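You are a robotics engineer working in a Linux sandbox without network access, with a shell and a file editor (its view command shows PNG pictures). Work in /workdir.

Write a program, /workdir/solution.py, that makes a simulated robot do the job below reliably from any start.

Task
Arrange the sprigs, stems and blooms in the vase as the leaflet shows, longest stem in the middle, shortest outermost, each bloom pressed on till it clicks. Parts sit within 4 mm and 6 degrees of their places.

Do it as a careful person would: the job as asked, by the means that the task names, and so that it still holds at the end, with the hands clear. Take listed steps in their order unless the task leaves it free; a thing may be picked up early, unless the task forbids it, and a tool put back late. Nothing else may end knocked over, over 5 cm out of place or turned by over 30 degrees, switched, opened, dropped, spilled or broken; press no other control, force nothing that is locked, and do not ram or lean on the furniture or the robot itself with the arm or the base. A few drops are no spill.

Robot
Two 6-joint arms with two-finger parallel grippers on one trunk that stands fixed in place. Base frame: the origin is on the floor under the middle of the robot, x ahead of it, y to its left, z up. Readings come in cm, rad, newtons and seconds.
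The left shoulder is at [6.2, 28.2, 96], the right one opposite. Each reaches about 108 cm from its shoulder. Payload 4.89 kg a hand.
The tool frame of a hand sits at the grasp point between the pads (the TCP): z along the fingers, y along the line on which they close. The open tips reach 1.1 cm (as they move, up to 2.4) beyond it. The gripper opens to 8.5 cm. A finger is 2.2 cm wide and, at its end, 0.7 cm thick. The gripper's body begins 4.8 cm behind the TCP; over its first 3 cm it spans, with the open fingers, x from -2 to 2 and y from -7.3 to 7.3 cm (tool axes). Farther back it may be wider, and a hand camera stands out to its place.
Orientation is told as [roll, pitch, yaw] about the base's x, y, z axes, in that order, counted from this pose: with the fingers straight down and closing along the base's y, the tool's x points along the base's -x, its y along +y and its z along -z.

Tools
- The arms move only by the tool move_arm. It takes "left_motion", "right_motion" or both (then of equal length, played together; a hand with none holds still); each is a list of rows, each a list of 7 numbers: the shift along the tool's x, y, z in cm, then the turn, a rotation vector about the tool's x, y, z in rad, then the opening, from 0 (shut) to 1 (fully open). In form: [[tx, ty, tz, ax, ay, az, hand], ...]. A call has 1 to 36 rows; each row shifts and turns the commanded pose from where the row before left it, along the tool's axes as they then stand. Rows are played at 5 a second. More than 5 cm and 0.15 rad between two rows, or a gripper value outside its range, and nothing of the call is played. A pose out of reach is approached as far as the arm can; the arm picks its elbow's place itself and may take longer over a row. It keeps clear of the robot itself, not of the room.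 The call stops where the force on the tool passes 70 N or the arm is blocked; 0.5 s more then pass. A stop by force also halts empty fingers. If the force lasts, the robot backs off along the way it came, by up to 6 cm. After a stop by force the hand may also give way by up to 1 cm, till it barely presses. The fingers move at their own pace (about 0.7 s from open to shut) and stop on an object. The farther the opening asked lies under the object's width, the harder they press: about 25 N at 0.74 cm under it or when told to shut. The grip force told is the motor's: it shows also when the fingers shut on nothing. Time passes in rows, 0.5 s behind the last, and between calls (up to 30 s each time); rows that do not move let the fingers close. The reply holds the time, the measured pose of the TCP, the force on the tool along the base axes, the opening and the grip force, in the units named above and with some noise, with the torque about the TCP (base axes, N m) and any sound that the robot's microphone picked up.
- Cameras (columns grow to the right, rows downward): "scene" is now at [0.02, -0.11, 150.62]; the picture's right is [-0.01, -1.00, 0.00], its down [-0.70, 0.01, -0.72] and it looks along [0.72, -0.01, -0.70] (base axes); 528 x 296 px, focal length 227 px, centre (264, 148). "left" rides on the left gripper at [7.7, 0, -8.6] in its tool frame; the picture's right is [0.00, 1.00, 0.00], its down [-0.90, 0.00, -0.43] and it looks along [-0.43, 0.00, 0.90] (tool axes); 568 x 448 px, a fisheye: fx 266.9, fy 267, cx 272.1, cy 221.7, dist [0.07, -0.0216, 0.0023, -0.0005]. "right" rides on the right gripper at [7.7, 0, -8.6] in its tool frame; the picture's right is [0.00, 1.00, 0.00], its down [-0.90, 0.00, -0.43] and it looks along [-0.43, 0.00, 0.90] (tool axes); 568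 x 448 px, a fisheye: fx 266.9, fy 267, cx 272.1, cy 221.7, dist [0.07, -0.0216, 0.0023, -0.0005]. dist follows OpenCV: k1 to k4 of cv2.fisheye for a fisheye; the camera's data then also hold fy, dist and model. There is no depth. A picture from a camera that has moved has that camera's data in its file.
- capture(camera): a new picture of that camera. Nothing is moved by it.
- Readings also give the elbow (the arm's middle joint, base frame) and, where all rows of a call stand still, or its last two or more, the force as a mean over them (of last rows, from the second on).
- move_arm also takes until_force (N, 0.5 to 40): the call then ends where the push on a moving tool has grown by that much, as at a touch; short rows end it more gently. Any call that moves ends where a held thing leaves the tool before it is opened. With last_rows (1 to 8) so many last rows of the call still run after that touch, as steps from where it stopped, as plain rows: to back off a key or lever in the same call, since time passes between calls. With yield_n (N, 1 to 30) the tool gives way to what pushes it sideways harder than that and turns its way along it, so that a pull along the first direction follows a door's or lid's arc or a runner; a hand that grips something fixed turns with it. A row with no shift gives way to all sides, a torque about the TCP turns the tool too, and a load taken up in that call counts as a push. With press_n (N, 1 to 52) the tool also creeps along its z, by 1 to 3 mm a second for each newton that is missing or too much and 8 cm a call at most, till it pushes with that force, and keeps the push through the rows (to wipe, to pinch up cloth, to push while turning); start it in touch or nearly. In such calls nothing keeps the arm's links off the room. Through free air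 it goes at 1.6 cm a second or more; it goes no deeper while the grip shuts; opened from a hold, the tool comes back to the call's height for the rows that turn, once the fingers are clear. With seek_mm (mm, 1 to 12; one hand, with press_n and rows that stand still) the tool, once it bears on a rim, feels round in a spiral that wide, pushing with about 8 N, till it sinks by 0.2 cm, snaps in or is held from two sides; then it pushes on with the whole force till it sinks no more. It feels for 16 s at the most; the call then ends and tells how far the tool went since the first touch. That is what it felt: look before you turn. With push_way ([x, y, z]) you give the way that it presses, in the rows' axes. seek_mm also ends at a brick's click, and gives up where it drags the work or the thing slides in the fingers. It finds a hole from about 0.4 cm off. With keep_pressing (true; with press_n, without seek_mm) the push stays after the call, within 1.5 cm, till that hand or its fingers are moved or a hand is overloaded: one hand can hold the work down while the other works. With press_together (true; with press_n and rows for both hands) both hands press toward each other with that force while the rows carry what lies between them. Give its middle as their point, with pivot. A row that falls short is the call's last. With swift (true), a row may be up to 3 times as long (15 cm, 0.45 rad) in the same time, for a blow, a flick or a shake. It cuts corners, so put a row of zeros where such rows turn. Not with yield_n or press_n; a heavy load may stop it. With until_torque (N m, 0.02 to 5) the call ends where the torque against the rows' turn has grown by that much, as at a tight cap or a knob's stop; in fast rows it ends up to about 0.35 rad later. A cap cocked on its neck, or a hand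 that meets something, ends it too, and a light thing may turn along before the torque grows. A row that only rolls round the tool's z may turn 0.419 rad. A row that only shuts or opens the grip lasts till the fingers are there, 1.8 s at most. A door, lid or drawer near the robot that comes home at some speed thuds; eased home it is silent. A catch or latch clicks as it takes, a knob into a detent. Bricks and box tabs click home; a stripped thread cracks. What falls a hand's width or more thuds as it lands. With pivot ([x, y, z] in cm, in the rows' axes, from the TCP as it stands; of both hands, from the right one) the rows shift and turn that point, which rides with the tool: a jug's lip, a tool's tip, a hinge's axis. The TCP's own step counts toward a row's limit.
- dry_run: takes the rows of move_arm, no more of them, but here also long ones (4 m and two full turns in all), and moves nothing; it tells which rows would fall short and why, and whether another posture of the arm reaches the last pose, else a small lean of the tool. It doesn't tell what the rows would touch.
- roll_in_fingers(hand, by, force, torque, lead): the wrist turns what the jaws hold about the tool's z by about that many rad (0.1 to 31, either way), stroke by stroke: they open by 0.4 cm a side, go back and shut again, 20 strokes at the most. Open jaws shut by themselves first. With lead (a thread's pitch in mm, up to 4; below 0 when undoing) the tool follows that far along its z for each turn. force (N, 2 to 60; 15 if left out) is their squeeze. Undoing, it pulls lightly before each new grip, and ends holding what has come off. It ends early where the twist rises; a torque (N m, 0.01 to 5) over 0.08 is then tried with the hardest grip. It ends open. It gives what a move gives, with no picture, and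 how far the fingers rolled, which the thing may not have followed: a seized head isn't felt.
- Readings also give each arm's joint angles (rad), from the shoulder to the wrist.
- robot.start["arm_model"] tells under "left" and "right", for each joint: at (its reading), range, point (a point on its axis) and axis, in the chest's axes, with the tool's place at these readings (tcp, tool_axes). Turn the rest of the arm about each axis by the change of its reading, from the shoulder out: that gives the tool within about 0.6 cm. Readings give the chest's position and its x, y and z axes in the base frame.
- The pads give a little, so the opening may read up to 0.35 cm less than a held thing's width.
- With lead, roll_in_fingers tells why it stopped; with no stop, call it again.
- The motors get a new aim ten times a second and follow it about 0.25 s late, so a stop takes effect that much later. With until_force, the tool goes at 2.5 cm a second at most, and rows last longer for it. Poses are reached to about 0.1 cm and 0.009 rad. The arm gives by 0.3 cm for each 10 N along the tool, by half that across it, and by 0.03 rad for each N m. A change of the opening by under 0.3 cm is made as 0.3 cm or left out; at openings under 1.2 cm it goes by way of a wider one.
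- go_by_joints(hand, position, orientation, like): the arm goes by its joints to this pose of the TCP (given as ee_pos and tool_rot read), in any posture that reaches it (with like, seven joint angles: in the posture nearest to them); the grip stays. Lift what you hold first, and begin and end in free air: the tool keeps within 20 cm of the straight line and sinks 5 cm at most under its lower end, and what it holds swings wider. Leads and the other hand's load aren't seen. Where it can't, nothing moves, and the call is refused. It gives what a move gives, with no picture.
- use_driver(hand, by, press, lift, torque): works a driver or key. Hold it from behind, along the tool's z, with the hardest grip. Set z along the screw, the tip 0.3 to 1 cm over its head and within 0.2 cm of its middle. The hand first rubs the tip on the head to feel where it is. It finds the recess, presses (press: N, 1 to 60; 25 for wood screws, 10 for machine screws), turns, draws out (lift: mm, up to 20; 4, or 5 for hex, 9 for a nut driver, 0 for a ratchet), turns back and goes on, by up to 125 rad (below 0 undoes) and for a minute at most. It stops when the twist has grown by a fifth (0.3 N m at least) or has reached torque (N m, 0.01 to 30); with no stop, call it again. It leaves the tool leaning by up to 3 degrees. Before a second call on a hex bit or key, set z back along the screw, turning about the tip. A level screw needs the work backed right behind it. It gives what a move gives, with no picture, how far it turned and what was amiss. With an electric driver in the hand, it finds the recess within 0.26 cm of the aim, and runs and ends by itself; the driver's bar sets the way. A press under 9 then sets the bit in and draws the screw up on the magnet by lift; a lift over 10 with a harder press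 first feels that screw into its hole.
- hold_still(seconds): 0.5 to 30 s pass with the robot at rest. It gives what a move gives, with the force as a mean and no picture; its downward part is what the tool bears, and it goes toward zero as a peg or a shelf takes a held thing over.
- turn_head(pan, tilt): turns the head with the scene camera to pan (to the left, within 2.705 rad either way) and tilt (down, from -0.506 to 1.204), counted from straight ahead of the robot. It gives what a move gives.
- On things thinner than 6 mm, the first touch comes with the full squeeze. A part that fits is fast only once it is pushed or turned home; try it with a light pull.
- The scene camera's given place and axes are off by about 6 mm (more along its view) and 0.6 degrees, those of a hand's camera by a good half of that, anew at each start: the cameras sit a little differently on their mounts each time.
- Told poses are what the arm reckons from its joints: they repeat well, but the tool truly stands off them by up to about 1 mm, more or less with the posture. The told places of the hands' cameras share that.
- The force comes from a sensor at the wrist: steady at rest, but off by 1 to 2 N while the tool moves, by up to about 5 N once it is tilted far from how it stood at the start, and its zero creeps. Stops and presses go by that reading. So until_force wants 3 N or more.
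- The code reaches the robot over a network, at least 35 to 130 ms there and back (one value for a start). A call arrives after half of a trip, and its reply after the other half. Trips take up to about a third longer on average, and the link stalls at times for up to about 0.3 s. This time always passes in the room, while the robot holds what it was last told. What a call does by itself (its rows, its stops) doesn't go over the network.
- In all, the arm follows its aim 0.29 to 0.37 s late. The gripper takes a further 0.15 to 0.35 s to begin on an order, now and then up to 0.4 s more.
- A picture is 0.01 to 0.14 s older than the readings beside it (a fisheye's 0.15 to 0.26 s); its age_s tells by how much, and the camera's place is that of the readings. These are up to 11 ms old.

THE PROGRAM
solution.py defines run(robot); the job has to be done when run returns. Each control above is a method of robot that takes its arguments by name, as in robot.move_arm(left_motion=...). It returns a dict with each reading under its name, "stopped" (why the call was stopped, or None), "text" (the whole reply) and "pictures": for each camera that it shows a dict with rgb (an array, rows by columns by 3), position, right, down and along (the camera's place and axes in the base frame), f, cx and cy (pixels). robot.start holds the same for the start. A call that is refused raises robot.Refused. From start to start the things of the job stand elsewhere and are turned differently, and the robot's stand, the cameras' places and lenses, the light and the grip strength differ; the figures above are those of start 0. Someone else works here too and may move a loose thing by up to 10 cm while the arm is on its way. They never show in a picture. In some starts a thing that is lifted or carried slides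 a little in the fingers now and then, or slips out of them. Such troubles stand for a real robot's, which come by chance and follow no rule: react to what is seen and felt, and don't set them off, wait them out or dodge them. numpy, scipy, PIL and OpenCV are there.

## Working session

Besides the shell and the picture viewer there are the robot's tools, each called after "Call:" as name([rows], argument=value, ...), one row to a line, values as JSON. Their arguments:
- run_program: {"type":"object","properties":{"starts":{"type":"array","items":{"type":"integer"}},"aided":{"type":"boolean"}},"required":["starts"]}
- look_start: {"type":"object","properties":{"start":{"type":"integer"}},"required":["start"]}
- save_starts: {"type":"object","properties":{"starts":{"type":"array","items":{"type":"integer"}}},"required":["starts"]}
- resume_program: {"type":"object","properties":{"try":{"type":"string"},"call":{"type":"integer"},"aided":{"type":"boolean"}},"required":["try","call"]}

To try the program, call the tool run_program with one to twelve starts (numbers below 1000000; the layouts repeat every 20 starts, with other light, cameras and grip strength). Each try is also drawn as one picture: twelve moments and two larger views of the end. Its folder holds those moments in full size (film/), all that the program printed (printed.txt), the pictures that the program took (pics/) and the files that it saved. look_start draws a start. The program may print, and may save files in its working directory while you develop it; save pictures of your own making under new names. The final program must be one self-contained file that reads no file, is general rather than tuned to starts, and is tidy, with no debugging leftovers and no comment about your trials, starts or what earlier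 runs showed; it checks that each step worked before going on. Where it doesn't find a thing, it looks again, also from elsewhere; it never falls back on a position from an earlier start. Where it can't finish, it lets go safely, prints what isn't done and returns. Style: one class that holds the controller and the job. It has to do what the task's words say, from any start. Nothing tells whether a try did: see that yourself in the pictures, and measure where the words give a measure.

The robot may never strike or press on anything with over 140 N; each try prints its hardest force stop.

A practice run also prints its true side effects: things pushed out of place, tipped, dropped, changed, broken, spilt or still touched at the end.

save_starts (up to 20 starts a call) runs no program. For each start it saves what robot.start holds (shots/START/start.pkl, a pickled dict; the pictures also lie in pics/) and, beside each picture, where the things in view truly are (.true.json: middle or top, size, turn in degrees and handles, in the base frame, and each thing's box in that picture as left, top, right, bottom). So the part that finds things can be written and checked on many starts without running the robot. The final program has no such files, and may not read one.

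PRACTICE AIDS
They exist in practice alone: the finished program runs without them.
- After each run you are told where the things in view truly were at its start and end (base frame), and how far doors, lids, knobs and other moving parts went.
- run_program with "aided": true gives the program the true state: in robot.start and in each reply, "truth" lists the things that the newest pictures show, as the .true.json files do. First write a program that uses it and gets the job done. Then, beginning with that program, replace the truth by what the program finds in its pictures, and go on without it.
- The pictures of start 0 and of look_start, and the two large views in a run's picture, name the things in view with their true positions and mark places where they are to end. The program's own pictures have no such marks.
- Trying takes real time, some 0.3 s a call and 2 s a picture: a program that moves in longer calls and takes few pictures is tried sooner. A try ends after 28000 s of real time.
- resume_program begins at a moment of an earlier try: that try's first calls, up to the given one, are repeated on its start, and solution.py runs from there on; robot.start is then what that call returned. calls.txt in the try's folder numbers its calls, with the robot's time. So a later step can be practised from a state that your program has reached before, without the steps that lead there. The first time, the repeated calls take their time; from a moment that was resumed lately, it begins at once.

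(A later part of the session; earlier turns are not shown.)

```bash
cd /workdir && wc -l src/*
```

```text
   112 src/00_head.py
    67 src/10_init.py
   294 src/20_arms.py
   148 src/30_cam.py
   105 src/40_vase.py
    98 src/45_boards.py
   119 src/50_rod.py
    65 src/52_bloom.py
   115 src/55_parts.py
   137 src/60_track.py
   137 src/70_plan.py
   438 src/80_job.py
     2 src/99_run.py
  1837 total
```

```bash
cd /workdir && cat src/00_head* src/10_init* src/20_arms*
```

```text
"""Arranges sprigs, stems and blooms in the vase as the leaflet shows.

Lengths are in cm and angles in rad. A pose is a 4 x 4 matrix in the base frame.
A part is a line: its foot, and the axis that points up once it stands in the vase.
"""
from types import SimpleNamespace

import cv2
import numpy as np
from scipy import ndimage
from scipy.optimize import least_squares
from scipy.spatial import cKDTree
from scipy.spatial.transform import Rotation

HANDS = ("left", "right")
OTHER = {"left": "right", "right": "left"}
AHEAD, LEFT, UP = np.eye(3)

# The arm (right one; the left is its mirror image) and the gripper.
SHOULDER = np.array([6.0, -42.0, 96.0])
UPPER_ARM, FOREARM, WRIST_SIDE, WRIST_AHEAD, TOOL = 42.5, 39.2, 13.4, 10.0, 24.2
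JOINT_LOW = np.array([-1.2, -1.0, 0.22, -0.9, 0.4, -3.0])
JOINT_HIGH = np.array([1.4, 1.85, 2.6, 4.5, 2.74, 3.0])
PARKED = np.array([-0.1, -0.1, 1.75, 1.85, 1.57, -0.1])
FULL_GAP = 8.5
MARGIN = 1.8
ROW_SHIFT, ROW_TURN = 4.7, 0.143
JAW_PLAY, IDLE_GAP = 1.4, 1.9
APPROACH, LIFT, HOVER = 5.5, 5.0, 1.5
HAND_OVER_COST = 2.0
TOUCH_FORCE, ROD_FORCE, PRESS_FORCE, PUSH_FORCE = 3.3, 6.0, 19.0, 33.0
NUDGE_GAP, NUDGE_RUN = 3.4, 1.8

# The kit.
USUAL_TABLE, TALLEST, LYING = 75.0, 12.0, 6.0
VASE_HALF = np.array([10.0, 3.8, 3.25])
HOLES = np.array([[x, 1.8, 0] for x in (-8, -4, 0, 4, 8)] + [[x, -2.2, 0] for x in (-6, 0, 6)])
HOLE_DEPTH, SOCKET = 4.0, 0.8
LEAN = 0.06  # how far a stem can lean in its hole
STROKES = {"sprig": 2.6, "stem": 3.4, "bloom": SOCKET}  # how far the hand brings a part in
BOARD_TOP = 0.9
ROD_RADIUS, PIN = 0.25, 0.9
STALK = 6.4
LENGTHS = {"sprig": 10.9, "bloom": 3.8, "short": 11.3, "medium": 14.3, "long": 17.3}
CUP = np.array([[1.25, 1.68, 1.82, 2.1, 2.45, 2.9, 3.25, 3.6, 3.75],  # a bloom's heights and radii
                [0.7, 1.88, 2.1, 2.28, 2.33, 2.26, 2.05, 1.63, 1.2]]).T
CUP_MIDDLE, CUP_RADIUS, NECK_RADIUS = 2.55, 2.43, 0.425
UPRIGHT = 0.33  # how far off its place a bloom may be left
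COLOURS = {  # hue and its tolerance in degrees, least saturation
    "green": (130, 50, 0.22), "red": (0, 10, 0.5), "orange": (18, 12, 0.52),
    "yellow": (42, 18, 0.52), "pink": (-20, 20, 0.3), "purple": (-93, 20, 0.3)}
LEAFLET = [  # the leaflet's steps in their order: kind, name and hole
    ("sprig", "sprig", 6), ("sprig", "sprig", 5), ("sprig", "sprig", 7),
    ("stem", "short", 0), ("stem", "short", 4), ("bloom", "pink", 0), ("bloom", "red", 4),
    ("stem", "medium", 1), ("stem", "medium", 3), ("bloom", "yellow", 1), ("bloom", "purple", 3),
    ("stem", "long", 2), ("bloom", "orange", 2)]
WORKPLACE = np.array([[54.0, -56.0], [122.0, 68.0]])


def unit(v):
    return v / np.maximum(np.linalg.norm(v, axis=-1, keepdims=True), 1e-12)


def pose(rotation=np.eye(3), position=np.zeros(3)):
    rotation, position = np.asarray(rotation), np.asarray(position)
    result = np.zeros(np.broadcast_shapes(rotation.shape[:-2], position.shape[:-1]) + (4, 4))
    result[..., :3, :3], result[..., :3, 3], result[..., 3, 3] = rotation, position, 1
    return result


def carry(frame, points):
    """Points given in a frame (or in each of several), seen from outside it."""
    moved = np.atleast_2d(points) @ np.swapaxes(frame[..., :3, :3], -1, -2) + frame[..., None, :3, 3]
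    return moved[..., 0, :] if np.ndim(points) == 1 else moved


def shifted(frame, by):
    return pose(frame[..., :3, :3], frame[..., :3, 3] + by)


def turn(vector):
    return Rotation.from_rotvec(vector).as_matrix()


def swing(start, end):
    """The least rotation that takes one direction into another."""
    normal = np.cross(start, end)
    return turn(unit(normal) * np.arctan2(np.linalg.norm(normal), start @ end))


def angle(a, b):
    return np.arccos(np.clip(np.sum(a * b, axis=-1), -1, 1))


def line_frame(foot, axis):
    """A pose with its origin at the foot and its z along the axis."""
    side = unit(np.cross(UP if abs(axis[2]) < 0.9 else AHEAD, axis))
    return pose(np.c_[side, np.cross(axis, side), axis], foot)


def combinations(*values):
    return [grid.ravel() for grid in np.meshgrid(*values, indexing="ij")]


def distances(a, b):
    squares = (a * a).sum(-1)[..., :, None] + (b * b).sum(-1)[..., None, :] - 2 * a @ np.swapaxes(b, -1, -2)
    return np.sqrt(np.maximum(squares, 0))


class FlowerArranger:
    """The controller of both arms, their cameras, and the job."""

    def __init__(self, robot):
        self.robot = robot
        self.state = robot.start
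        self.random = np.random.default_rng(0)
        self.opening = {hand: min(self.gap(hand) / FULL_GAP, 1.0) for hand in HANDS}
        self.held = dict.fromkeys(HANDS)
        self.lens = {hand: robot.start["pictures"][hand] for hand in HANDS}
        self.mount = {hand: np.linalg.inv(self.tool(hand)) @ self.told_frame(self.lens[hand]) for hand in HANDS}
        self.lens_fix = {hand: np.eye(4) for hand in HANDS}
        self.table = USUAL_TABLE
        self.unexplored = TALLEST
        self.leaflet = self.leaflet_box(pose(position=[90, 5, self.table]), 60)
        self.vase = None
        self.boards = {}
        self.clicked = False
        self.parts = [SimpleNamespace(kind=kind, name=name, hole=hole, length=LENGTHS.get(name, LENGTHS["bloom"]),
                                      frame=None, in_hand=None, last_seen=None, placed=False, clicked=False,
                                      upright=False, by_leaves=False)
                      for kind, name, hole in LEAFLET]

    # ---------------------------------------------------------------- the things' shapes

    @staticmethod
    def part_balls(part, frame):
        """Balls that cover a part."""
        if part.kind == "bloom":
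            around = np.arange(10) * np.pi / 5
            balls = [(1.45 * np.cos(a), 1.45 * np.sin(a), 2.65, 1.02) for a in around]
            balls += [(0, 0, 0.4, 0.45), (0, 0, 1.1, 0.55), (0, 0, 2.5, 1.3)]
        elif part.kind == "sprig":
            balls = [(0, 0, height, 0.3) for height in np.arange(0.25, STALK, 0.5)]
            balls += [(0, 0, 7.2, 0.9), (0, 0, 8.6, 1.9), (0, 0, 9.8, 1.3)]
        else:
            balls = [(0, 0, height, 0.32) for height in np.linspace(0.25, part.length - 0.25, int(part.length / 0.6))]
        balls = np.array(balls, float)
        return np.c_[carry(frame, balls[:, :3]), balls[:, 3]]

    def stem_of(self, bloom):
        return next(part for part in self.parts if part.kind == "stem" and part.hole == bloom.hole)

    def mouth_of(self, part):
        """A part's frame as it is about to go into its hole or onto its stem."""
        height = self.stem_of(part).length - HOLE_DEPTH if part.kind == "bloom" else 0
        return self.vase @ pose(position=HOLES[part.hole] + height * UP)

    def place_of(self, part):
        return shifted(self.mouth_of(part), -(SOCKET if part.kind == "bloom" else HOLE_DEPTH) * UP)

    def over_table(self, points):
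        """How far points lie inside the stretch of the table that the boards mark out."""
        blooms, stems = (self.boards[name][0][0][:3, 3] for name in ("blooms", "stems"))
        x, y = points[..., 0], points[..., 1]
        return np.min([x - blooms[0] + 11, y - blooms[1] + 13, stems[1] + 13 - y], axis=0)

    @staticmethod
    def leaflet_box(foot, half_width=21.0):
        """A box that covers the leaflet, which leans back from the middle of its foot along that pose's x."""
        half = np.array([9.0, half_width, 14.3])
        return foot @ pose(turn(0.35 * LEFT)) @ pose(position=half * [1, 0, 1]), half

    def boxes(self):
        """The leaflet, the boards with their rails, and the vase as boxes: poses and half sizes."""
        boxes = [self.leaflet] + [box for board in self.boards.values() for box in board]
        if self.vase is not None:
            boxes.append((shifted(self.vase, -VASE_HALF[2] * UP), VASE_HALF))
        return boxes

    # ---------------------------------------------------------------- the arms' geometry

    @staticmethod
    def forward(hand, joints):
        """For rows of joint angles: the tool's poses, and balls (x, y, z, radius) that cover the links."""
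        q = np.atleast_2d(joints).T[..., None]
        out = np.cos(q[0]) * AHEAD + np.sin(q[0]) * LEFT
        side = np.cross(UP, out)

        def leaning(by):
            return np.sin(by) * out + np.cos(by) * UP

        elbow = SHOULDER + UPPER_ARM * leaning(q[1])
        wrist = elbow + FOREARM * leaning(q[1] + q[2])
        pitch = q[1] + q[2] - q[3]
        link = leaning(pitch + np.pi / 2)
        knee = wrist + WRIST_SIDE * side
        z = np.cos(q[4]) * side - np.sin(q[4]) * leaning(pitch)
        x = -np.cos(q[5]) * link - np.sin(q[5]) * np.cross(z, link)
        tool = pose(np.stack([x, np.cross(z, x), z], -1), knee + WRIST_AHEAD * link + TOOL * z)
        balls = [(elbow + (wrist - elbow) * t, 6.5 - 1.5 * t) for t in np.linspace(0, 1, 9)]
        balls += [(elbow + 13.8 * side, 8.0), (wrist + 6 * side, 4.8), (knee, 5.0),
                  (knee - 3.5 * link, 4.8), (knee + 5 * link, 4.6)]
        links = np.stack([np.c_[centre, np.full(len(centre), radius)] for centre, radius in balls], 1)
        if hand == "left":
            mirror = np.array([1.0, -1.0, 1.0, 1.0])
            return tool * mirror * mirror[:, None], links * mirror
        return tool, links

    @staticmethod
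    def inverse(hand, tools):
        """The joint angles for each pose of the tool, NaN where it is out of reach."""
        tools = np.reshape(tools, (-1, 4, 4))
        if hand == "left":
            mirror = np.array([1.0, -1.0, 1.0, 1.0])
            tools = tools * mirror * mirror[:, None]
        x, z = tools[:, :3, 0], tools[:, :3, 2]
        centre = tools[:, :3, 3] - TOOL * z - SHOULDER
        with np.errstate(invalid="ignore"):
            base = np.arctan2(centre[:, 1], centre[:, 0]) - np.arcsin(WRIST_SIDE / np.hypot(*centre[:, :2].T))
            out = np.c_[np.cos(base), np.sin(base), 0 * base]
            pitch = np.arctan2(-(z * out).sum(1), -z[:, 2])
            link = np.cos(pitch)[:, None] * out - np.sin(pitch)[:, None] * UP
            wrist = centre - WRIST_AHEAD * link
            far, high = (wrist * out).sum(1), wrist[:, 2]
            elbow = np.arccos((far ** 2 + high ** 2 - UPPER_ARM ** 2 - FOREARM ** 2) / (2 * UPPER_ARM * FOREARM))
            lift = np.arctan2(far, high) - np.arctan2(FOREARM * np.sin(elbow), UPPER_ARM + FOREARM * np.cos(elbow))
            roll = np.arctan2((x * np.cross(link, z)).sum(1), -(x * link).sum(1))
            joints = np.c_[base, lift, elbow, lift + elbow - pitch, angle(z, np.cross(UP, out)), roll]
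            joints[~np.all((joints > JOINT_LOW) & (joints < JOINT_HIGH), axis=1)] = np.nan
        return joints

    @staticmethod
    def strain(joints):
        """How far postures are from an easy one."""
        return np.abs(joints - PARKED) @ [0, 0, 0.1, 0.3, 0.3, 0.15]

    @staticmethod
    def tip_reach(gap):
        """How far the finger tips lie beyond the TCP."""
        return np.sqrt(5.72 ** 2 - (gap / 2 - 0.55) ** 2) - 3.32

    def hand_balls(self, gap):
        """Balls in the tool's frame that cover the gripper and, as the last four, its camera."""
        tip, pad = self.tip_reach(gap), gap / 2
        finger = [(0.75, pad + 0.37, tip - 0.35, 0.38), (0.25, pad + 0.37, tip - 0.35, 0.38)]
        finger += [(0.45, pad + 0.68, tip - back, 0.7) for back in (1.3, 2.3, 3.3)]
        finger += [(0.5, pad + 0.9, tip - 4.6, 1.0), (0.8, pad / 2 + 1.2, tip / 2 - 5.7, 1.15),
                   (0.0, 2.0, -7.2, 2.4), (0.9, 0.0, -6.1, 1.4)]
        finger += map(tuple, np.linspace((0.55, pad + 2.3, tip - 5.1, 1.08), (0.75, 5.9, -7.3, 1.35), 5))
        balls = {(sx * x, sy * y, z, radius) for x, y, z, radius in finger for sx in (-1, 1) for sy in (-1, 1)}
        body = [(0, 0, z, radius) for z, radius in ((-11.2, 4.1), (-15, 4.2), (-19.5, 4.6), (-24.2, 5), (-27.7, 4.8))]
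        body += [(-4.3, y, z, 1.8) for y in (-0.9, 0.9) for z in (-9.5, -11.5)] + [(5, 0, -11.8, 1.8)]
        camera = [(x, y, z, 2.0) for x, z in ((7.4, -10.4), (9.2, -9.5)) for y in (-1, 1)]
        return np.array(sorted(balls) + body + camera)

    def arm_balls(self, hand, joints, gap=None, load=True):
        """For rows of joint angles: all balls of the arm, the hand and, if asked, what it holds."""
        tools, links = self.forward(hand, joints)
        local = self.hand_balls(self.gap(hand) if gap is None else gap)
        if load and self.held[hand]:
            local = np.vstack([self.part_balls(self.held[hand], self.held[hand].in_hand), local])
        radii = np.broadcast_to(local[:, 3:], (len(tools), len(local), 1))
        return np.concatenate([links, np.concatenate([carry(tools, local[:, :3]), radii], -1)], 1)

    # ---------------------------------------------------------------- clearances

    @staticmethod
    def between(balls, others):
        """The least distance between two sets of balls, for each row of sets."""
        if not others.shape[-2]:
            return np.full(len(balls), np.inf)
        balls, others = balls.astype(np.float32), others.astype(np.float32)
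        others = np.broadcast_to(others, (len(balls),) + others.shape[-2:])
        least = []
        for first in range(0, len(balls), 64):
            a, b = balls[first:first + 64], others[first:first + 64]
            origin = a[:, -1:, :3]
            gaps = distances(a[..., :3] - origin, b[..., :3] - origin) - a[..., 3, None] - b[:, None, :, 3]
            least.append(gaps.min((1, 2)))
        return np.concatenate(least) if least else np.zeros(0)

    @staticmethod
    def from_box(balls, frame, half):
        beyond = np.abs(carry(np.linalg.inv(frame), balls[..., :3])) - half
        return np.linalg.norm(np.maximum(beyond, 0), axis=-1) + np.minimum(beyond.max(-1), 0) - balls[..., 3]

    def from_fixtures(self, balls):
        """The distance from the boxes, and from the table or the unexplored space over it."""
        gaps = balls[..., 2] - self.table - self.unexplored - balls[..., 3]
        for frame, half in self.boxes():
            gaps = np.minimum(gaps, self.from_box(balls, frame, half))
        return gaps.min(-1)

    def standing_balls(self, without=()):
        """The balls of all parts whose places are known and that no hand holds."""
        balls = [self.part_balls(part, part.frame) for part in self.parts
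                 if part.frame is not None and not any(part is skipped for skipped in without)]
        return np.vstack(balls + [np.zeros((0, 4))])

    def from_things(self, balls, without=()):
        return np.minimum(self.from_fixtures(balls), self.between(balls, self.standing_balls(without)))

    def room(self, postures):
        """The clearance of both arms (rows of 2 x 6 angles) from the things and from each other."""
        balls = []
        for index, hand in enumerate(HANDS):
            still = not np.ptp(postures[:, index], axis=0).any()
            balls.append(self.arm_balls(hand, postures[:1 if still else None, index]))
        gaps = [np.minimum(self.from_things(arm), (arm[:, -40:, 0] - 20).min(1)) for arm in balls]
        for index, hand in enumerate(HANDS):
            if self.held[hand]:
                gaps[index] = np.minimum(gaps[index], MARGIN + self.over_table(balls[index][:, 20]))
        gaps.append(self.between(*sorted(balls, key=len, reverse=True)) - 0.5)
        return np.stack(np.broadcast_arrays(*gaps), 1)

    # ---------------------------------------------------------------- moving

    def tool(self, hand):
        rotation = Rotation.from_euler("xyz", self.state[hand + "_tool_rot"]).as_matrix()
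        return pose(rotation * [-1, 1, -1], self.state[hand + "_ee_pos"])

    def joints(self, hand):
        return np.delete(self.state[hand + "_joint angles"], 2)

    def gap(self, hand):
        return self.state[hand + "_finger_gap"]

    def rows(self, hand, tools):
        """Rows that lead from the present pose through the given ones."""
        path = np.concatenate([[self.tool(hand)], tools])
        steps = np.linalg.inv(path[:-1]) @ path[1:]
        turns = Rotation.from_matrix(steps[:, :3, :3]).as_rotvec()
        return np.c_[steps[:, :3, 3], turns, np.full(len(steps), self.opening[hand])].tolist()

    def play(self, motions, rest=0, **options):
        """Plays rows for one or both hands. Tells whether they ran without a stop."""
        motions = {hand: rows + [[0.0] * 6 + [self.opening[hand]]] * rest for hand, rows in motions.items()}
        for first in range(0, max(map(len, motions.values())), 36):
            self.state = self.robot.move_arm(
                **{hand + "_motion": rows[first:first + 36] for hand, rows in motions.items()}, **options)
            heard = [line for line in self.state["text"].splitlines() if line.startswith("heard")]
            self.clicked |= any("snap" in line or "click" in line for line in heard)
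            if self.state["stopped"]:
                return False
        return True

    def straight(self, hand, goal, step=ROW_SHIFT):
        """Evenly spaced poses on the straight way from the tool to a goal."""
        start = self.tool(hand)
        shift = goal[:3, 3] - start[:3, 3]
        twist = Rotation.from_matrix(goal[:3, :3] @ start[:3, :3].T).as_rotvec()
        count = int(max(np.linalg.norm(shift) / step, np.linalg.norm(twist) / ROW_TURN)) + 1
        share = np.arange(1, count + 1)[:, None] / count
        return pose(turn(share * twist) @ start[:3, :3], start[:3, 3] + share * shift)

    def slide(self, hand, goal, step=ROW_SHIFT, rest=0, **options):
        return self.play({hand: self.rows(hand, self.straight(hand, goal, step))}, rest, **options)

    def settle(self, hand, goal):
        """Brings the tool to a near goal as exactly as the arm can. Tells whether it got there."""
        for _ in range(4):
            if not self.slide(hand, goal, 0.7, rest=1):
                return False
            off = np.linalg.norm((self.tool(hand) - goal)[:2, 3])
            if off < 0.05:
                break
        return off < 0.3

    def set_gap(self, hand, gap):
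        opening = float(np.clip(gap / FULL_GAP, 0, 1))
        if opening != self.opening[hand]:
            self.opening[hand] = opening
            self.play({hand: []}, rest=1)

    def spaced(self, start, end, fineness=1):
        """Postures on the line between two, as far apart as a row may go."""
        share = np.linspace(0, 1, 25)
        line = start + share[:, None, None] * (end - start)
        cost = np.abs(np.diff(line, axis=0)).max((1, 2)) / 0.2
        for index, hand in enumerate(HANDS):
            tools = self.forward(hand, line[:, index])[0]
            steps = np.linalg.inv(tools[:-1]) @ tools[1:]
            cost = np.maximum(cost, np.linalg.norm(steps[:, :3, 3], axis=1) / ROW_SHIFT)
            cost = np.maximum(cost, Rotation.from_matrix(steps[:, :3, :3]).magnitude() / ROW_TURN)
        total = np.r_[0, np.cumsum(cost + 1e-9)]
        marks = np.linspace(0, total[-1], int(total[-1] * fineness) + 2)[1:]
        return start + np.interp(marks, total, share)[:, None, None] * (end - start)

    def route(self, start, goal, effort):
        """Corner postures of a free way for both arms, or None. An arm that is at its goal stays there."""
        ends = np.array([start, goal])
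        end_room = self.room(ends)
        moving = np.abs(goal - start).max(1) > 1e-6

        def free_part(a, b):
            line = self.spaced(a, b, 3)
            away = np.abs(line[:, None] - ends).max(3)
            away = np.concatenate([away, away.max(2, keepdims=True)], 2)
            needed = np.minimum(MARGIN, (end_room - 0.15 + 4 * away).min(1))
            fine = np.all(self.room(line) >= needed, axis=1)
            return line if fine.all() else line[:fine.argmin()]

        def free(a, b):
            line = free_part(a, b)
            return len(line) > 0 and np.allclose(line[-1], b)

        if free(start, goal):
            return [goal]
        trees = [[[end]] + [[end, step] for step in self.retreats(end, moving) if free(end, step)] for end in ends]
        joined = sorted(((a, b) for a in trees[0] for b in trees[1]),
                        key=lambda pair: np.abs(np.diff(pair[0] + pair[1][::-1], axis=0)).max((1, 2)).sum())
        way = next((a + b[::-1] for a, b in joined if free(a[-1], b[-1])), None)
        for attempt in range(effort):
            if way:
                break
            mix = self.random.dirichlet([0.6, 0.6, 0.6], 2)
            aim = mix[:, :1] * start + mix[:, 1:2] * goal + mix[:, 2:] * PARKED + self.random.normal(0, 0.25, (2, 6))
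            aim = np.where(moving[:, None], np.clip(aim, JOINT_LOW + 0.1, JOINT_HIGH - 0.1), start)
            grown = {}
            for side in (attempt % 2, 1 - attempt % 2):
                branch = min(trees[side], key=lambda way: np.abs(way[-1] - aim).sum())
                line = free_part(branch[-1], aim)
                if len(line) < 2:
                    break
                grown[side] = branch + [line[-1]]
                trees[side].append(grown[side])
                if len(grown) == 2 and np.allclose(line[-1], aim):
                    way = grown[0] + grown[1][-2::-1]
                aim = line[-1]
        if not way:
            return None
        corners, at = [], 0
        while at < len(way) - 1:
            at = next(later for later in range(len(way) - 1, at, -1) if later == at + 1 or free(way[at], way[later]))
            corners.append(way[at])
        return corners

    def retreats(self, posture, moving):
        """Postures with the moving hands drawn back or raised."""
        options = []
        for back, rise in ((0, 7), (6, 0), (5, 9), (12, 3), (9, 17), (20, 10)):
            option = posture.copy()
            for index in np.flatnonzero(moving):
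                tool = self.backed(self.forward(HANDS[index], posture[index])[0][0], back)
                tries = self.inverse(HANDS[index], shifted(tool, rise * UP - np.outer((0, 3, 6, 10), AHEAD)))
                option[index] = next((joints for joints in tries if np.isfinite(joints[0])), option[index])
            if np.any(option != posture):
                options.append(option)
        return options

    def travel(self, goals, rest=1, effort=400):
        """Brings one or both hands to joint angles by a free way. Tells whether they got there."""
        start = np.array([self.joints(hand) for hand in HANDS])
        goal = np.array([goals.get(hand, start[index]) for index, hand in enumerate(HANDS)])
        corners = self.route(start, goal, effort)
        if corners is None:
            return False
        legs = [self.spaced(a, b) for a, b in zip([start] + corners, corners)]
        line = np.concatenate([np.concatenate([leg, leg[-1:]]) for leg in legs])[:-1]
        tools = {hand: self.forward(hand, line[:, index])[0] for index, hand in enumerate(HANDS) if hand in goals}
        if not self.play({hand: self.rows(hand, way) for hand, way in tools.items()}, rest):
            return False
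        return all(np.linalg.norm(self.tool(hand)[:3, 3] - way[-1, :3, 3]) < 1 for hand, way in tools.items())

    def park(self, hand):
        """Takes a hand out of the way."""
        return np.abs(self.joints(hand) - PARKED).max() < 0.45 or self.travel({hand: PARKED})

    def bring(self, hand, joints):
        """Brings one hand to joint angles with the other one out of the way."""
        self.park(OTHER[hand])
        return self.travel({hand: joints}, rest=2)
```

```bash
cd /workdir && cat src/30_cam* src/40_vase* src/45_boards*
```

```text
    # ---------------------------------------------------------------- cameras

    @staticmethod
    def told_frame(picture):
        axes = Rotation.from_matrix(np.c_[picture["right"], picture["down"], picture["along"]])
        return pose(axes.as_matrix(), picture["position"])

    @staticmethod
    def lens_pixels(lens, local):
        """Where points given in a fisheye camera's frame appear in its picture."""
        off_axis = np.hypot(local[..., 0], local[..., 1]) + 1e-9
        theta = np.minimum(np.arctan2(off_axis, local[..., 2]), 1.5)
        scale = theta * np.polyval([*lens["dist"][::-1], 1], theta ** 2) / off_axis
        return local[..., :2] * scale[..., None] * [lens["f"], lens["fy"]] + [lens["cx"], lens["cy"]]

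    def pixels(self, view, points):
        return self.lens_pixels(view.lens, (points - view.frame[:3, 3]) @ view.frame[:3, :3])

    @staticmethod
    def rays(view, pixels):
        lens = view.lens
        flat = (pixels - np.array([lens["cx"], lens["cy"]])) / [lens["f"], lens["fy"]]
        radius = theta = np.linalg.norm(flat, axis=-1, keepdims=True)
        for _ in range(6):
            theta = radius / np.polyval([*lens["dist"][::-1], 1], theta ** 2)
        return np.concatenate([unit(flat) * np.sin(theta), np.cos(theta)], -1) @ view.frame[:3, :3].T

    def sample(self, view, image, points):
        """The values of an image of this view at a two-dimensional array of points."""
        at = self.pixels(view, points).astype(np.float32)
        return cv2.remap(image, at[..., 0], at[..., 1], cv2.INTER_LINEAR)

    def take(self, hand):
        """A new picture of a hand's camera, with neutral things made grey."""
        picture = self.robot.capture(camera=hand)["pictures"][hand]
        return self.make_view(hand, picture)

    def make_view(self, hand, picture):
        rgb = picture["rgb"].astype(np.float32)
        brightest = rgb.max(-1)
        neutral = rgb[(brightest > 60) & (brightest < 245) & (rgb.min(-1) > 0.72 * brightest)]
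        if len(neutral):
            rgb /= np.median(neutral / neutral.mean(-1, keepdims=True), axis=0)
        told = self.told_frame(picture)
        return SimpleNamespace(
            hand=hand, lens=picture, rgb=rgb, told=told, frame=told @ self.lens_fix[hand],
            green=rgb @ np.float32([-0.6, 1, -0.4]), labels=self.label(rgb), outside={},
            robot=np.vstack([self.arm_balls(hand, self.joints(hand), load=False)[0, :-4], self.screen(OTHER[hand])]))

    def screen(self, hand):
        """The balls with which an arm blocks the other hand's sight; the slit between shut fingers counts as closed."""
        return self.arm_balls(hand, self.joints(hand), self.gap(hand) * (self.gap(hand) > 1), load=False)[0]

    @staticmethod
    def label(rgb):
        """Each pixel's index in COLOURS, or -1."""
        hue, saturation, value = np.moveaxis(cv2.cvtColor(cv2.GaussianBlur(rgb, (0, 0), 0.8), cv2.COLOR_RGB2HSV), -1, 0)
        hues, tolerances, saturations = np.float32(list(COLOURS.values())).T
        off = np.abs((hue[..., None] - hues + 180) % 360 - 180)
        nearest = off.argmin(-1)
        fits = (off.min(-1) < tolerances[nearest]) & (saturation > saturations[nearest]) & (saturation * value > 9)
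        return np.where(fits, nearest, -1).astype(np.int8)

    def boxed_off(self, eyes, points):
        """For each eye and each point: whether a board or the vase lies between them."""
        hidden = np.zeros(eyes.shape[:-1] + points.shape[:-1], bool)
        for frame, half in self.boxes()[1:]:
            start = carry(np.linalg.inv(frame), eyes)[..., None, :]
            way = carry(np.linalg.inv(frame), points) - start + 1e-9
            near, far = np.sort([(side * (half - 0.15) - start) / way for side in (-1, 1)], axis=0)
            hidden = hidden | (near.max(-1).clip(0) < far.min(-1).clip(max=1))
        return hidden

    @staticmethod
    def blocked(eyes, points, balls):
        """For each eye and each point: whether one of the balls lies between them."""
        sight = points - eyes[..., None, :]
        far = np.linalg.norm(sight, axis=-1)[..., None]
        centres = balls[..., :3] - eyes[..., None, :]
        along = (sight / far) @ np.swapaxes(centres, -1, -2)
        reach = (centres ** 2).sum(-1) - balls[..., 3] ** 2
        return np.any((along > 0) & (along < far) & (along ** 2 > reach[..., None, :]), -1)

    @staticmethod
    def in_picture(lens, at, border=6):
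        height, width = lens["rgb"].shape[:2]
        inside = np.all((at > border) & (at < [width - border, height - border]), -1)
        return inside & (np.linalg.norm(at - [lens["cx"], lens["cy"]], axis=-1) < 1.1 * lens["f"] - border)

    def open_to(self, view, points):
        """Which points lie in the picture and are hidden neither by the robot nor by a box."""
        eye, seen = view.frame[:3, 3], self.in_picture(view.lens, self.pixels(view, points))
        seen[seen] = ~self.blocked(eye, points[seen], view.robot) & ~self.boxed_off(eye, points[seen])
        return seen

    def viewpoints(self, hand, points, elevations, ranges, without):
        """Free postures from which a hand's camera faces the points, the camera's places, and the share in sight."""
        azimuth, elevation, far, aside, roll = combinations(
            np.radians(np.arange(0, 360, 15)), np.radians(elevations), ranges, (0.05, 0.4),
            np.radians([-120, -90, -60, -30, 0, 30, 60, 90, 120, 180]))
        sight = -np.c_[np.cos(elevation) * np.cos(azimuth), np.cos(elevation) * np.sin(azimuth), np.sin(elevation)]
        right = np.c_[np.sin(azimuth), -np.cos(azimuth), 0 * azimuth]
        axes = np.stack([right, np.cross(sight, right), sight], -1)
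        axes = axes @ turn(np.outer(roll, UP)) @ turn(np.outer(-aside, AHEAD))
        cameras = pose(axes, points.mean(0) - far[:, None] * sight)
        joints = self.inverse(hand, cameras @ np.linalg.inv(self.mount[hand] @ self.lens_fix[hand]))
        keep = np.all((joints > JOINT_LOW + 0.12) & (joints < JOINT_HIGH - 0.12), axis=1)
        joints, cameras = joints[keep], cameras[keep]
        own, eyes, other = self.arm_balls(hand, joints), cameras[:, :3, 3], OTHER[hand]
        lens = self.lens[hand]
        seen = self.in_picture(lens, self.lens_pixels(lens, carry(np.linalg.inv(cameras), points)), 25)
        seen &= ~self.blocked(eyes, points, own[:, :-4] + [0, 0, 0, 0.15])
        seen &= ~self.blocked(eyes, points, self.screen(other))
        seen &= ~self.blocked(eyes, points, self.standing_balls(without))
        seen &= ~self.boxed_off(eyes, points)
        keep = seen.mean(1) >= 0.5
        keep[keep] = np.minimum(self.from_things(own[keep]),
                                self.between(own[keep], self.arm_balls(other, self.joints(other))[0]) - 0.5) > MARGIN + 0.4
        return joints[keep], eyes[keep], seen[keep].mean(1)

    def look(self, hand, points, count, elevations, ranges, axis=None, without=(), apart=0.9, beside=()):
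        """Pictures of the points from several sides, or sides of an axis, other than those of the views beside."""
        joints, eyes, seen = self.viewpoints(hand, points, elevations, ranges, without)
        middle = points.mean(0)
        cost = 6 * (1 - seen) + 0.05 * np.linalg.norm(eyes - middle, axis=1) + self.strain(joints)
        cost += self.random.uniform(0, 0.3, len(cost))
        flatten = np.eye(3)
        if axis is not None:
            endwise = np.abs(unit(eyes - middle) @ axis)
            cost += np.where(endwise < 0.85, 2 * endwise ** 2, np.inf)
            flatten -= np.outer(axis, axis)
        sights, views = unit((eyes - middle) @ flatten), []
        for _ in range(count + 6):
            if len(views) == count or not np.isfinite(cost).any():
                break
            total = cost + 0.5 * np.abs(joints - self.joints(hand)).max(1)
            for view in [*beside, *views]:
                sine = np.linalg.norm(np.cross(sights, unit((view.frame[:3, 3] - middle) @ flatten)), axis=1)
                total += 6 * np.maximum(apart - np.arcsin(sine.clip(0, 1)), 0)
            best = total.argmin()
            if self.travel({hand: joints[best]}, rest=2, effort=50):
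                views.append(self.take(hand))
                cost += np.maximum(1 - np.abs(joints[:, 5] - joints[best, 5]), 0) * (count > 3)
            else:
                cost += 3 * np.maximum(1 - angle(unit(eyes - middle), unit(eyes[best] - middle)) / 0.8, 0)
            cost[np.abs(joints - joints[best]).max(1) < 0.3] = np.inf
        return views

    # ---------------------------------------------------------------- finding the vase

    def ring_match(self, view, middle, half, cell):
        """How well each spot of a level square looks like a ringed hole, and the spots' offsets."""
        size = int(0.88 / cell)
        radius = np.hypot(*np.meshgrid(*[np.arange(-size, size + 1) * cell] * 2))
        ring = 1 - 0.8 * np.clip((0.31 - radius) / cell + 0.5, 0, 1)
        ring -= 0.6 * np.clip((0.07 - np.abs(radius - 0.58)) / cell + 0.5, 0, 1)
        blur = 0.0028 * np.linalg.norm(middle - view.frame[:3, 3]) / cell
        ring = cv2.GaussianBlur(ring.astype(np.float32), (0, 0), blur, borderType=cv2.BORDER_REPLICATE)
        offsets = np.arange(-int(half / cell) - size, int(half / cell) + size + 1) * cell
        x, y = np.meshgrid(offsets, offsets, indexing="ij")
        patch = self.sample(view, view.rgb[..., 0], middle + np.stack([x, y, 0 * x], -1))
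        mean = cv2.blur(patch, ring.shape)
        contrast = np.sqrt(np.maximum(cv2.blur(patch * patch, ring.shape) - mean * mean, 0)) / (mean + 20)
        match = cv2.matchTemplate(patch, ring, cv2.TM_CCOEFF_NORMED)
        return match * np.minimum(contrast[size:-size, size:-size] / 0.06, 1), offsets[size:-size]

    def spot_vase(self, view, middle, half, rises=(0.0,)):
        """The best fit of the hole pattern in a level square, or so far above it: its score and the top's pose."""
        match, offsets = self.ring_match(view, middle, half, 0.12)
        peaks = np.argwhere((match == ndimage.maximum_filter(match, 15)) & (match > 0.45))
        peaks = peaks[np.argsort(-match[tuple(peaks.T)])[:16]]
        merit = ndimage.maximum_filter(match, 3).clip(0) ** 2
        turns = turn(np.outer(np.radians(np.arange(0, 360, 1.5)), UP))
        eye, best = view.frame[:3, 3], (0.0, None)
        for rise in rises if len(peaks) else ():
            scale = (eye[2] - middle[2]) / (eye[2] - middle[2] - rise)
            patterns = (HOLES @ np.swapaxes(turns, 1, 2))[..., :2] * scale / 0.12
            centres = peaks[:, None, None] - patterns
            cells = np.rint(centres[:, :, :, None] + patterns[:, None]).astype(int).clip(0, len(match) - 1)
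            scores = merit[cells[..., 0], cells[..., 1]].sum(-1)
            at = np.unravel_index(scores.argmax(), scores.shape)
            if scores[at] > best[0]:
                seeming = middle + np.r_[offsets[0] + 0.12 * centres[at], 0]
                best = scores[at], pose(turns[at[1]], eye + (seeming - eye) / scale)
        return best

    def ring_pixels(self, view, vase, half=0.5):
        """The indices and the exact pixels of the open holes that a view shows."""
        indices, found = [], []
        places = carry(vase, HOLES)
        for index in np.flatnonzero(self.open_to(view, places + (self.vase - vase)[2, 3] * UP)):
            match, offsets = self.ring_match(view, places[index], half, 0.04)
            peak = np.array(np.unravel_index(match.argmax(), match.shape))
            if match.max() > 0.8 and 0 < peak.min() and peak.max() < len(match) - 1:
                lines = np.array([match[peak[0] - 1:peak[0] + 2, peak[1]], match[peak[0], peak[1] - 1:peak[1] + 2]])
                fine = (lines @ [0.5, 0, -0.5]) / (lines @ [1, -2, 1])
                indices.append(index)
                found.append(self.pixels(view, places[index] + np.r_[offsets[peak] + 0.04 * fine, 0]))
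        return indices, np.reshape(found, (-1, 2))

    def calibrate(self, views):
        """Finds how the cameras truly sit on the hands, and the vase, from views of its holes."""
        sightings = []
        for view in views:
            score, vase = self.spot_vase(view, self.vase[:3, 3], 13, np.arange(-1.5, 1.6, 0.3))
            if score > 2.2:
                sightings.append((view, *self.ring_pixels(view, vase)))
        sightings = [sighting for sighting in sightings if len(sighting[1]) >= 4]
        if any(sum(view.hand == hand for view, _, _ in sightings) < 3 for hand in HANDS):
            return False

        def unpack(x):
            fixes = {hand: pose(turn(fix[3:]), fix[:3]) for hand, fix in zip(HANDS, x[4:16].reshape(2, 6))}
            return self.vase @ pose(turn(x[3] * UP), x[:3]), fixes

        def misfit(x):
            vase, fixes = unpack(x)
            errors = []
            for view, indices, found in sightings:
                places = carry(vase, HOLES[indices]) + x[16:] * (0.5 if view.hand == "left" else -0.5)
                errors.append(self.lens_pixels(view.lens, carry(np.linalg.inv(view.told @ fixes[view.hand]), places)) - found)
            return np.concatenate(errors).ravel()

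        spread = np.r_[[5.0] * 4, ([0.4] * 3 + [0.007] * 3) * 2, [0.05] * 3]
        x = least_squares(lambda x: np.r_[misfit(x), 0.3 * x / spread], np.zeros(19), loss="soft_l1").x
        if np.median(np.abs(misfit(x))) > 0.5:
            return False
        self.vase, self.lens_fix = unpack(x)
        self.table = self.vase[2, 3] - 2 * VASE_HALF[2]
        for view in views:
            view.frame = view.told @ self.lens_fix[view.hand]
        return True

    def find_vase(self):
        """Looks for the vase from above, and calibrates the cameras on it."""
        top = self.table + 2 * VASE_HALF[2]
        for hand, x, y in (("left", 78, 6), ("right", 74, -8), ("left", 76, 24), ("right", 76, -26), ("left", 90, 4)):
            middle = np.array([x, y, top])
            for view in self.look(hand, middle[None], 1, (70, 85), (30,)):
                score, vase = self.spot_vase(view, middle, 24, np.arange(-8, 8, 0.4))
                if score < 4.2:
                    continue
                self.vase, self.table = vase, vase[2, 3] - 2 * VASE_HALF[2]
                views = []
                for side in (hand, OTHER[hand]):
                    self.park(OTHER[side])
                    views += self.look(side, carry(vase, HOLES), 4, (50, 65, 80), (19, 24), apart=0.7)
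                if self.calibrate(views):
                    return views
                self.vase, self.table = None, top - 2 * VASE_HALF[2]
            self.park(hand)
        return None

    # ---------------------------------------------------------------- finding the boards and the leaflet

    def edge_map(self, views, height, cell):
        """The workplace from above at some height: bright against its surroundings above zero, dark below."""
        x, y = np.meshgrid(*[np.arange(*span, cell) for span in WORKPLACE.T], indexing="ij")
        points = np.stack([x, y, 0 * x + self.table + height], -1)
        total, count = 0, 0.5
        for view in views:
            light = np.log(self.sample(view, view.rgb.mean(-1), points) + 15)
            seen = np.linalg.norm(points - view.frame[:3, 3], axis=-1) < 55
            seen &= self.sample(view, np.float32(view.labels >= 0), points) == 0
            seen[seen] = self.open_to(view, points[seen])
            around = [cv2.GaussianBlur(np.float32(image), (0, 0), 0.9 / cell) for image in (light * seen, seen)]
            total = total + seen * np.clip((light - around[0] / (around[1] + 1e-3)) / 0.12, -1, 1)
            count = count + seen
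        return np.float32(total / count), points

    @staticmethod
    def fit_edges(edges, points, allowed, inside, degrees):
        """The pose of a bright shape on an edge map, or None; `inside` tells how deep in the shape points lie."""
        cell = points[1, 0, 0] - points[0, 0, 0]
        offsets = np.arange(-int(27 / cell), int(27 / cell) + 1) * cell
        grid = np.stack(np.meshgrid(offsets, offsets, [0.0], indexing="ij"), -1)[:, :, 0]
        best = (0.38, None)
        for rotation in turn(np.outer(np.radians(degrees), UP)):
            depth = inside(grid @ rotation)
            kernel = np.float32(depth * np.exp(-depth ** 2 / 0.4))
            scores = allowed * cv2.filter2D(edges, -1, kernel / np.abs(kernel).sum(), borderType=cv2.BORDER_CONSTANT)
            if scores.max() > best[0]:
                best = scores.max(), pose(rotation, points[np.unravel_index(scores.argmax(), scores.shape)])
        log('   edges', round(best[0], 2), best[1] is not None and best[1][:3, 3])
        return best[1]

    def spot_boards(self, views):
        """Finds the stems' cradle left of the vase and the blooms' board right of it, if the views show them."""
        edges, points = self.edge_map(views, BOARD_TOP, 0.25)
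        for name, side, half, rails in (
                ("stems", 1, (10, 12), [((x, 0, 0.8), (0.45, 11.5, 0.8)) for x in (-4, 4)]),
                ("blooms", -1, (11, 12), [((7.5, 0, 1.1), (1.35, 11.15, 1.1))])):
            top = self.fit_edges(edges, points, side * (points[..., 1] - self.vase[1, 3]) > 0,
                                 lambda at: (half - np.abs(at[..., :2])).min(-1), range(-45, 46))
            if top is not None:
                shapes = [((0, 0, -BOARD_TOP / 2), (*half, BOARD_TOP / 2))] + rails
                self.boards[name] = [(top @ pose(position=centre), np.array(size)) for centre, size in shapes]
        return len(self.boards) == 2

    def spot_leaflet(self, views):
        """Finds the foot of the leaflet behind the vase, if the views show it."""
        edges, points = self.edge_map(views, 0.2, 0.4)
        for frame, half in self.boxes()[1:]:
            edges[self.from_box(np.insert(points, 3, 2.0, -1), frame, half) < 0] = 0
        foot = self.fit_edges(
            edges, points, (points[..., 0] > self.vase[0, 3]) & (np.abs(points[..., 1] - self.vase[1, 3]) < 25),
            lambda at: np.select([np.abs(at[..., 1]) < 21, np.abs(at[..., 1]) < 26], [at[..., 0], -at[..., 0]], 9),
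            range(-30, 31))
        if foot is not None:
            self.leaflet = self.leaflet_box(foot)
        return foot is not None

    def follow_vase(self, views):
        """Finds the vase by its outline if it has been moved, also when it is full."""
        vase, self.vase = self.vase, None
        edges, points = self.edge_map(views, 2 * VASE_HALF[2], 0.25)
        yaw = np.degrees(np.arctan2(vase[1, 0], vase[0, 0]))
        top = self.fit_edges(edges, points, np.linalg.norm(points - vase[:3, 3], axis=-1) < 18,
                             lambda at: (VASE_HALF[:2] - np.abs(at[..., :2])).min(-1), yaw + np.arange(-60, 61))
        self.vase = vase
        if top is not None and np.linalg.norm(carry(top, HOLES) - carry(vase, HOLES), axis=1).max() > 0.5:
            self.move_vase(top)

    def move_vase(self, top):
        """Takes note of a new pose of the vase, which all placed parts share."""
        for part in self.parts:
            if part.placed:
                part.frame = top @ np.linalg.inv(self.vase) @ part.frame
        self.vase = top

    def refine_vase(self, views, hole):
        """Corrects the vase's pose by its open holes. Tells whether the views show it where it is expected."""
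        filled = {part.hole for part in self.parts if part.placed}
        sightings = [(view, index, pixel) for view in views
                     for index, pixel in zip(*self.ring_pixels(view, self.vase, 0.6)) if index not in filled]
        if len({id(view) for view, _, _ in sightings}) < 2 or all(index != hole for _, index, _ in sightings):
            return False

        def moved(x):
            return self.vase @ pose(turn(x[3] * UP), x[:3])

        def misfit(x):
            errors = [(self.pixels(view, carry(moved(x), HOLES[index])) - pixel) * (1 if index == hole else 0.4)
                      for view, index, pixel in sightings]
            return np.r_[np.ravel(errors), 0.3 * x / [0.3, 0.3, 0.1, 0.02]]

        fit = least_squares(misfit, np.zeros(4), loss="soft_l1")
        log('   vase', fit.x, len(sightings), np.abs(fit.fun).max())
        self.move_vase(moved(fit.x))
        return True
```

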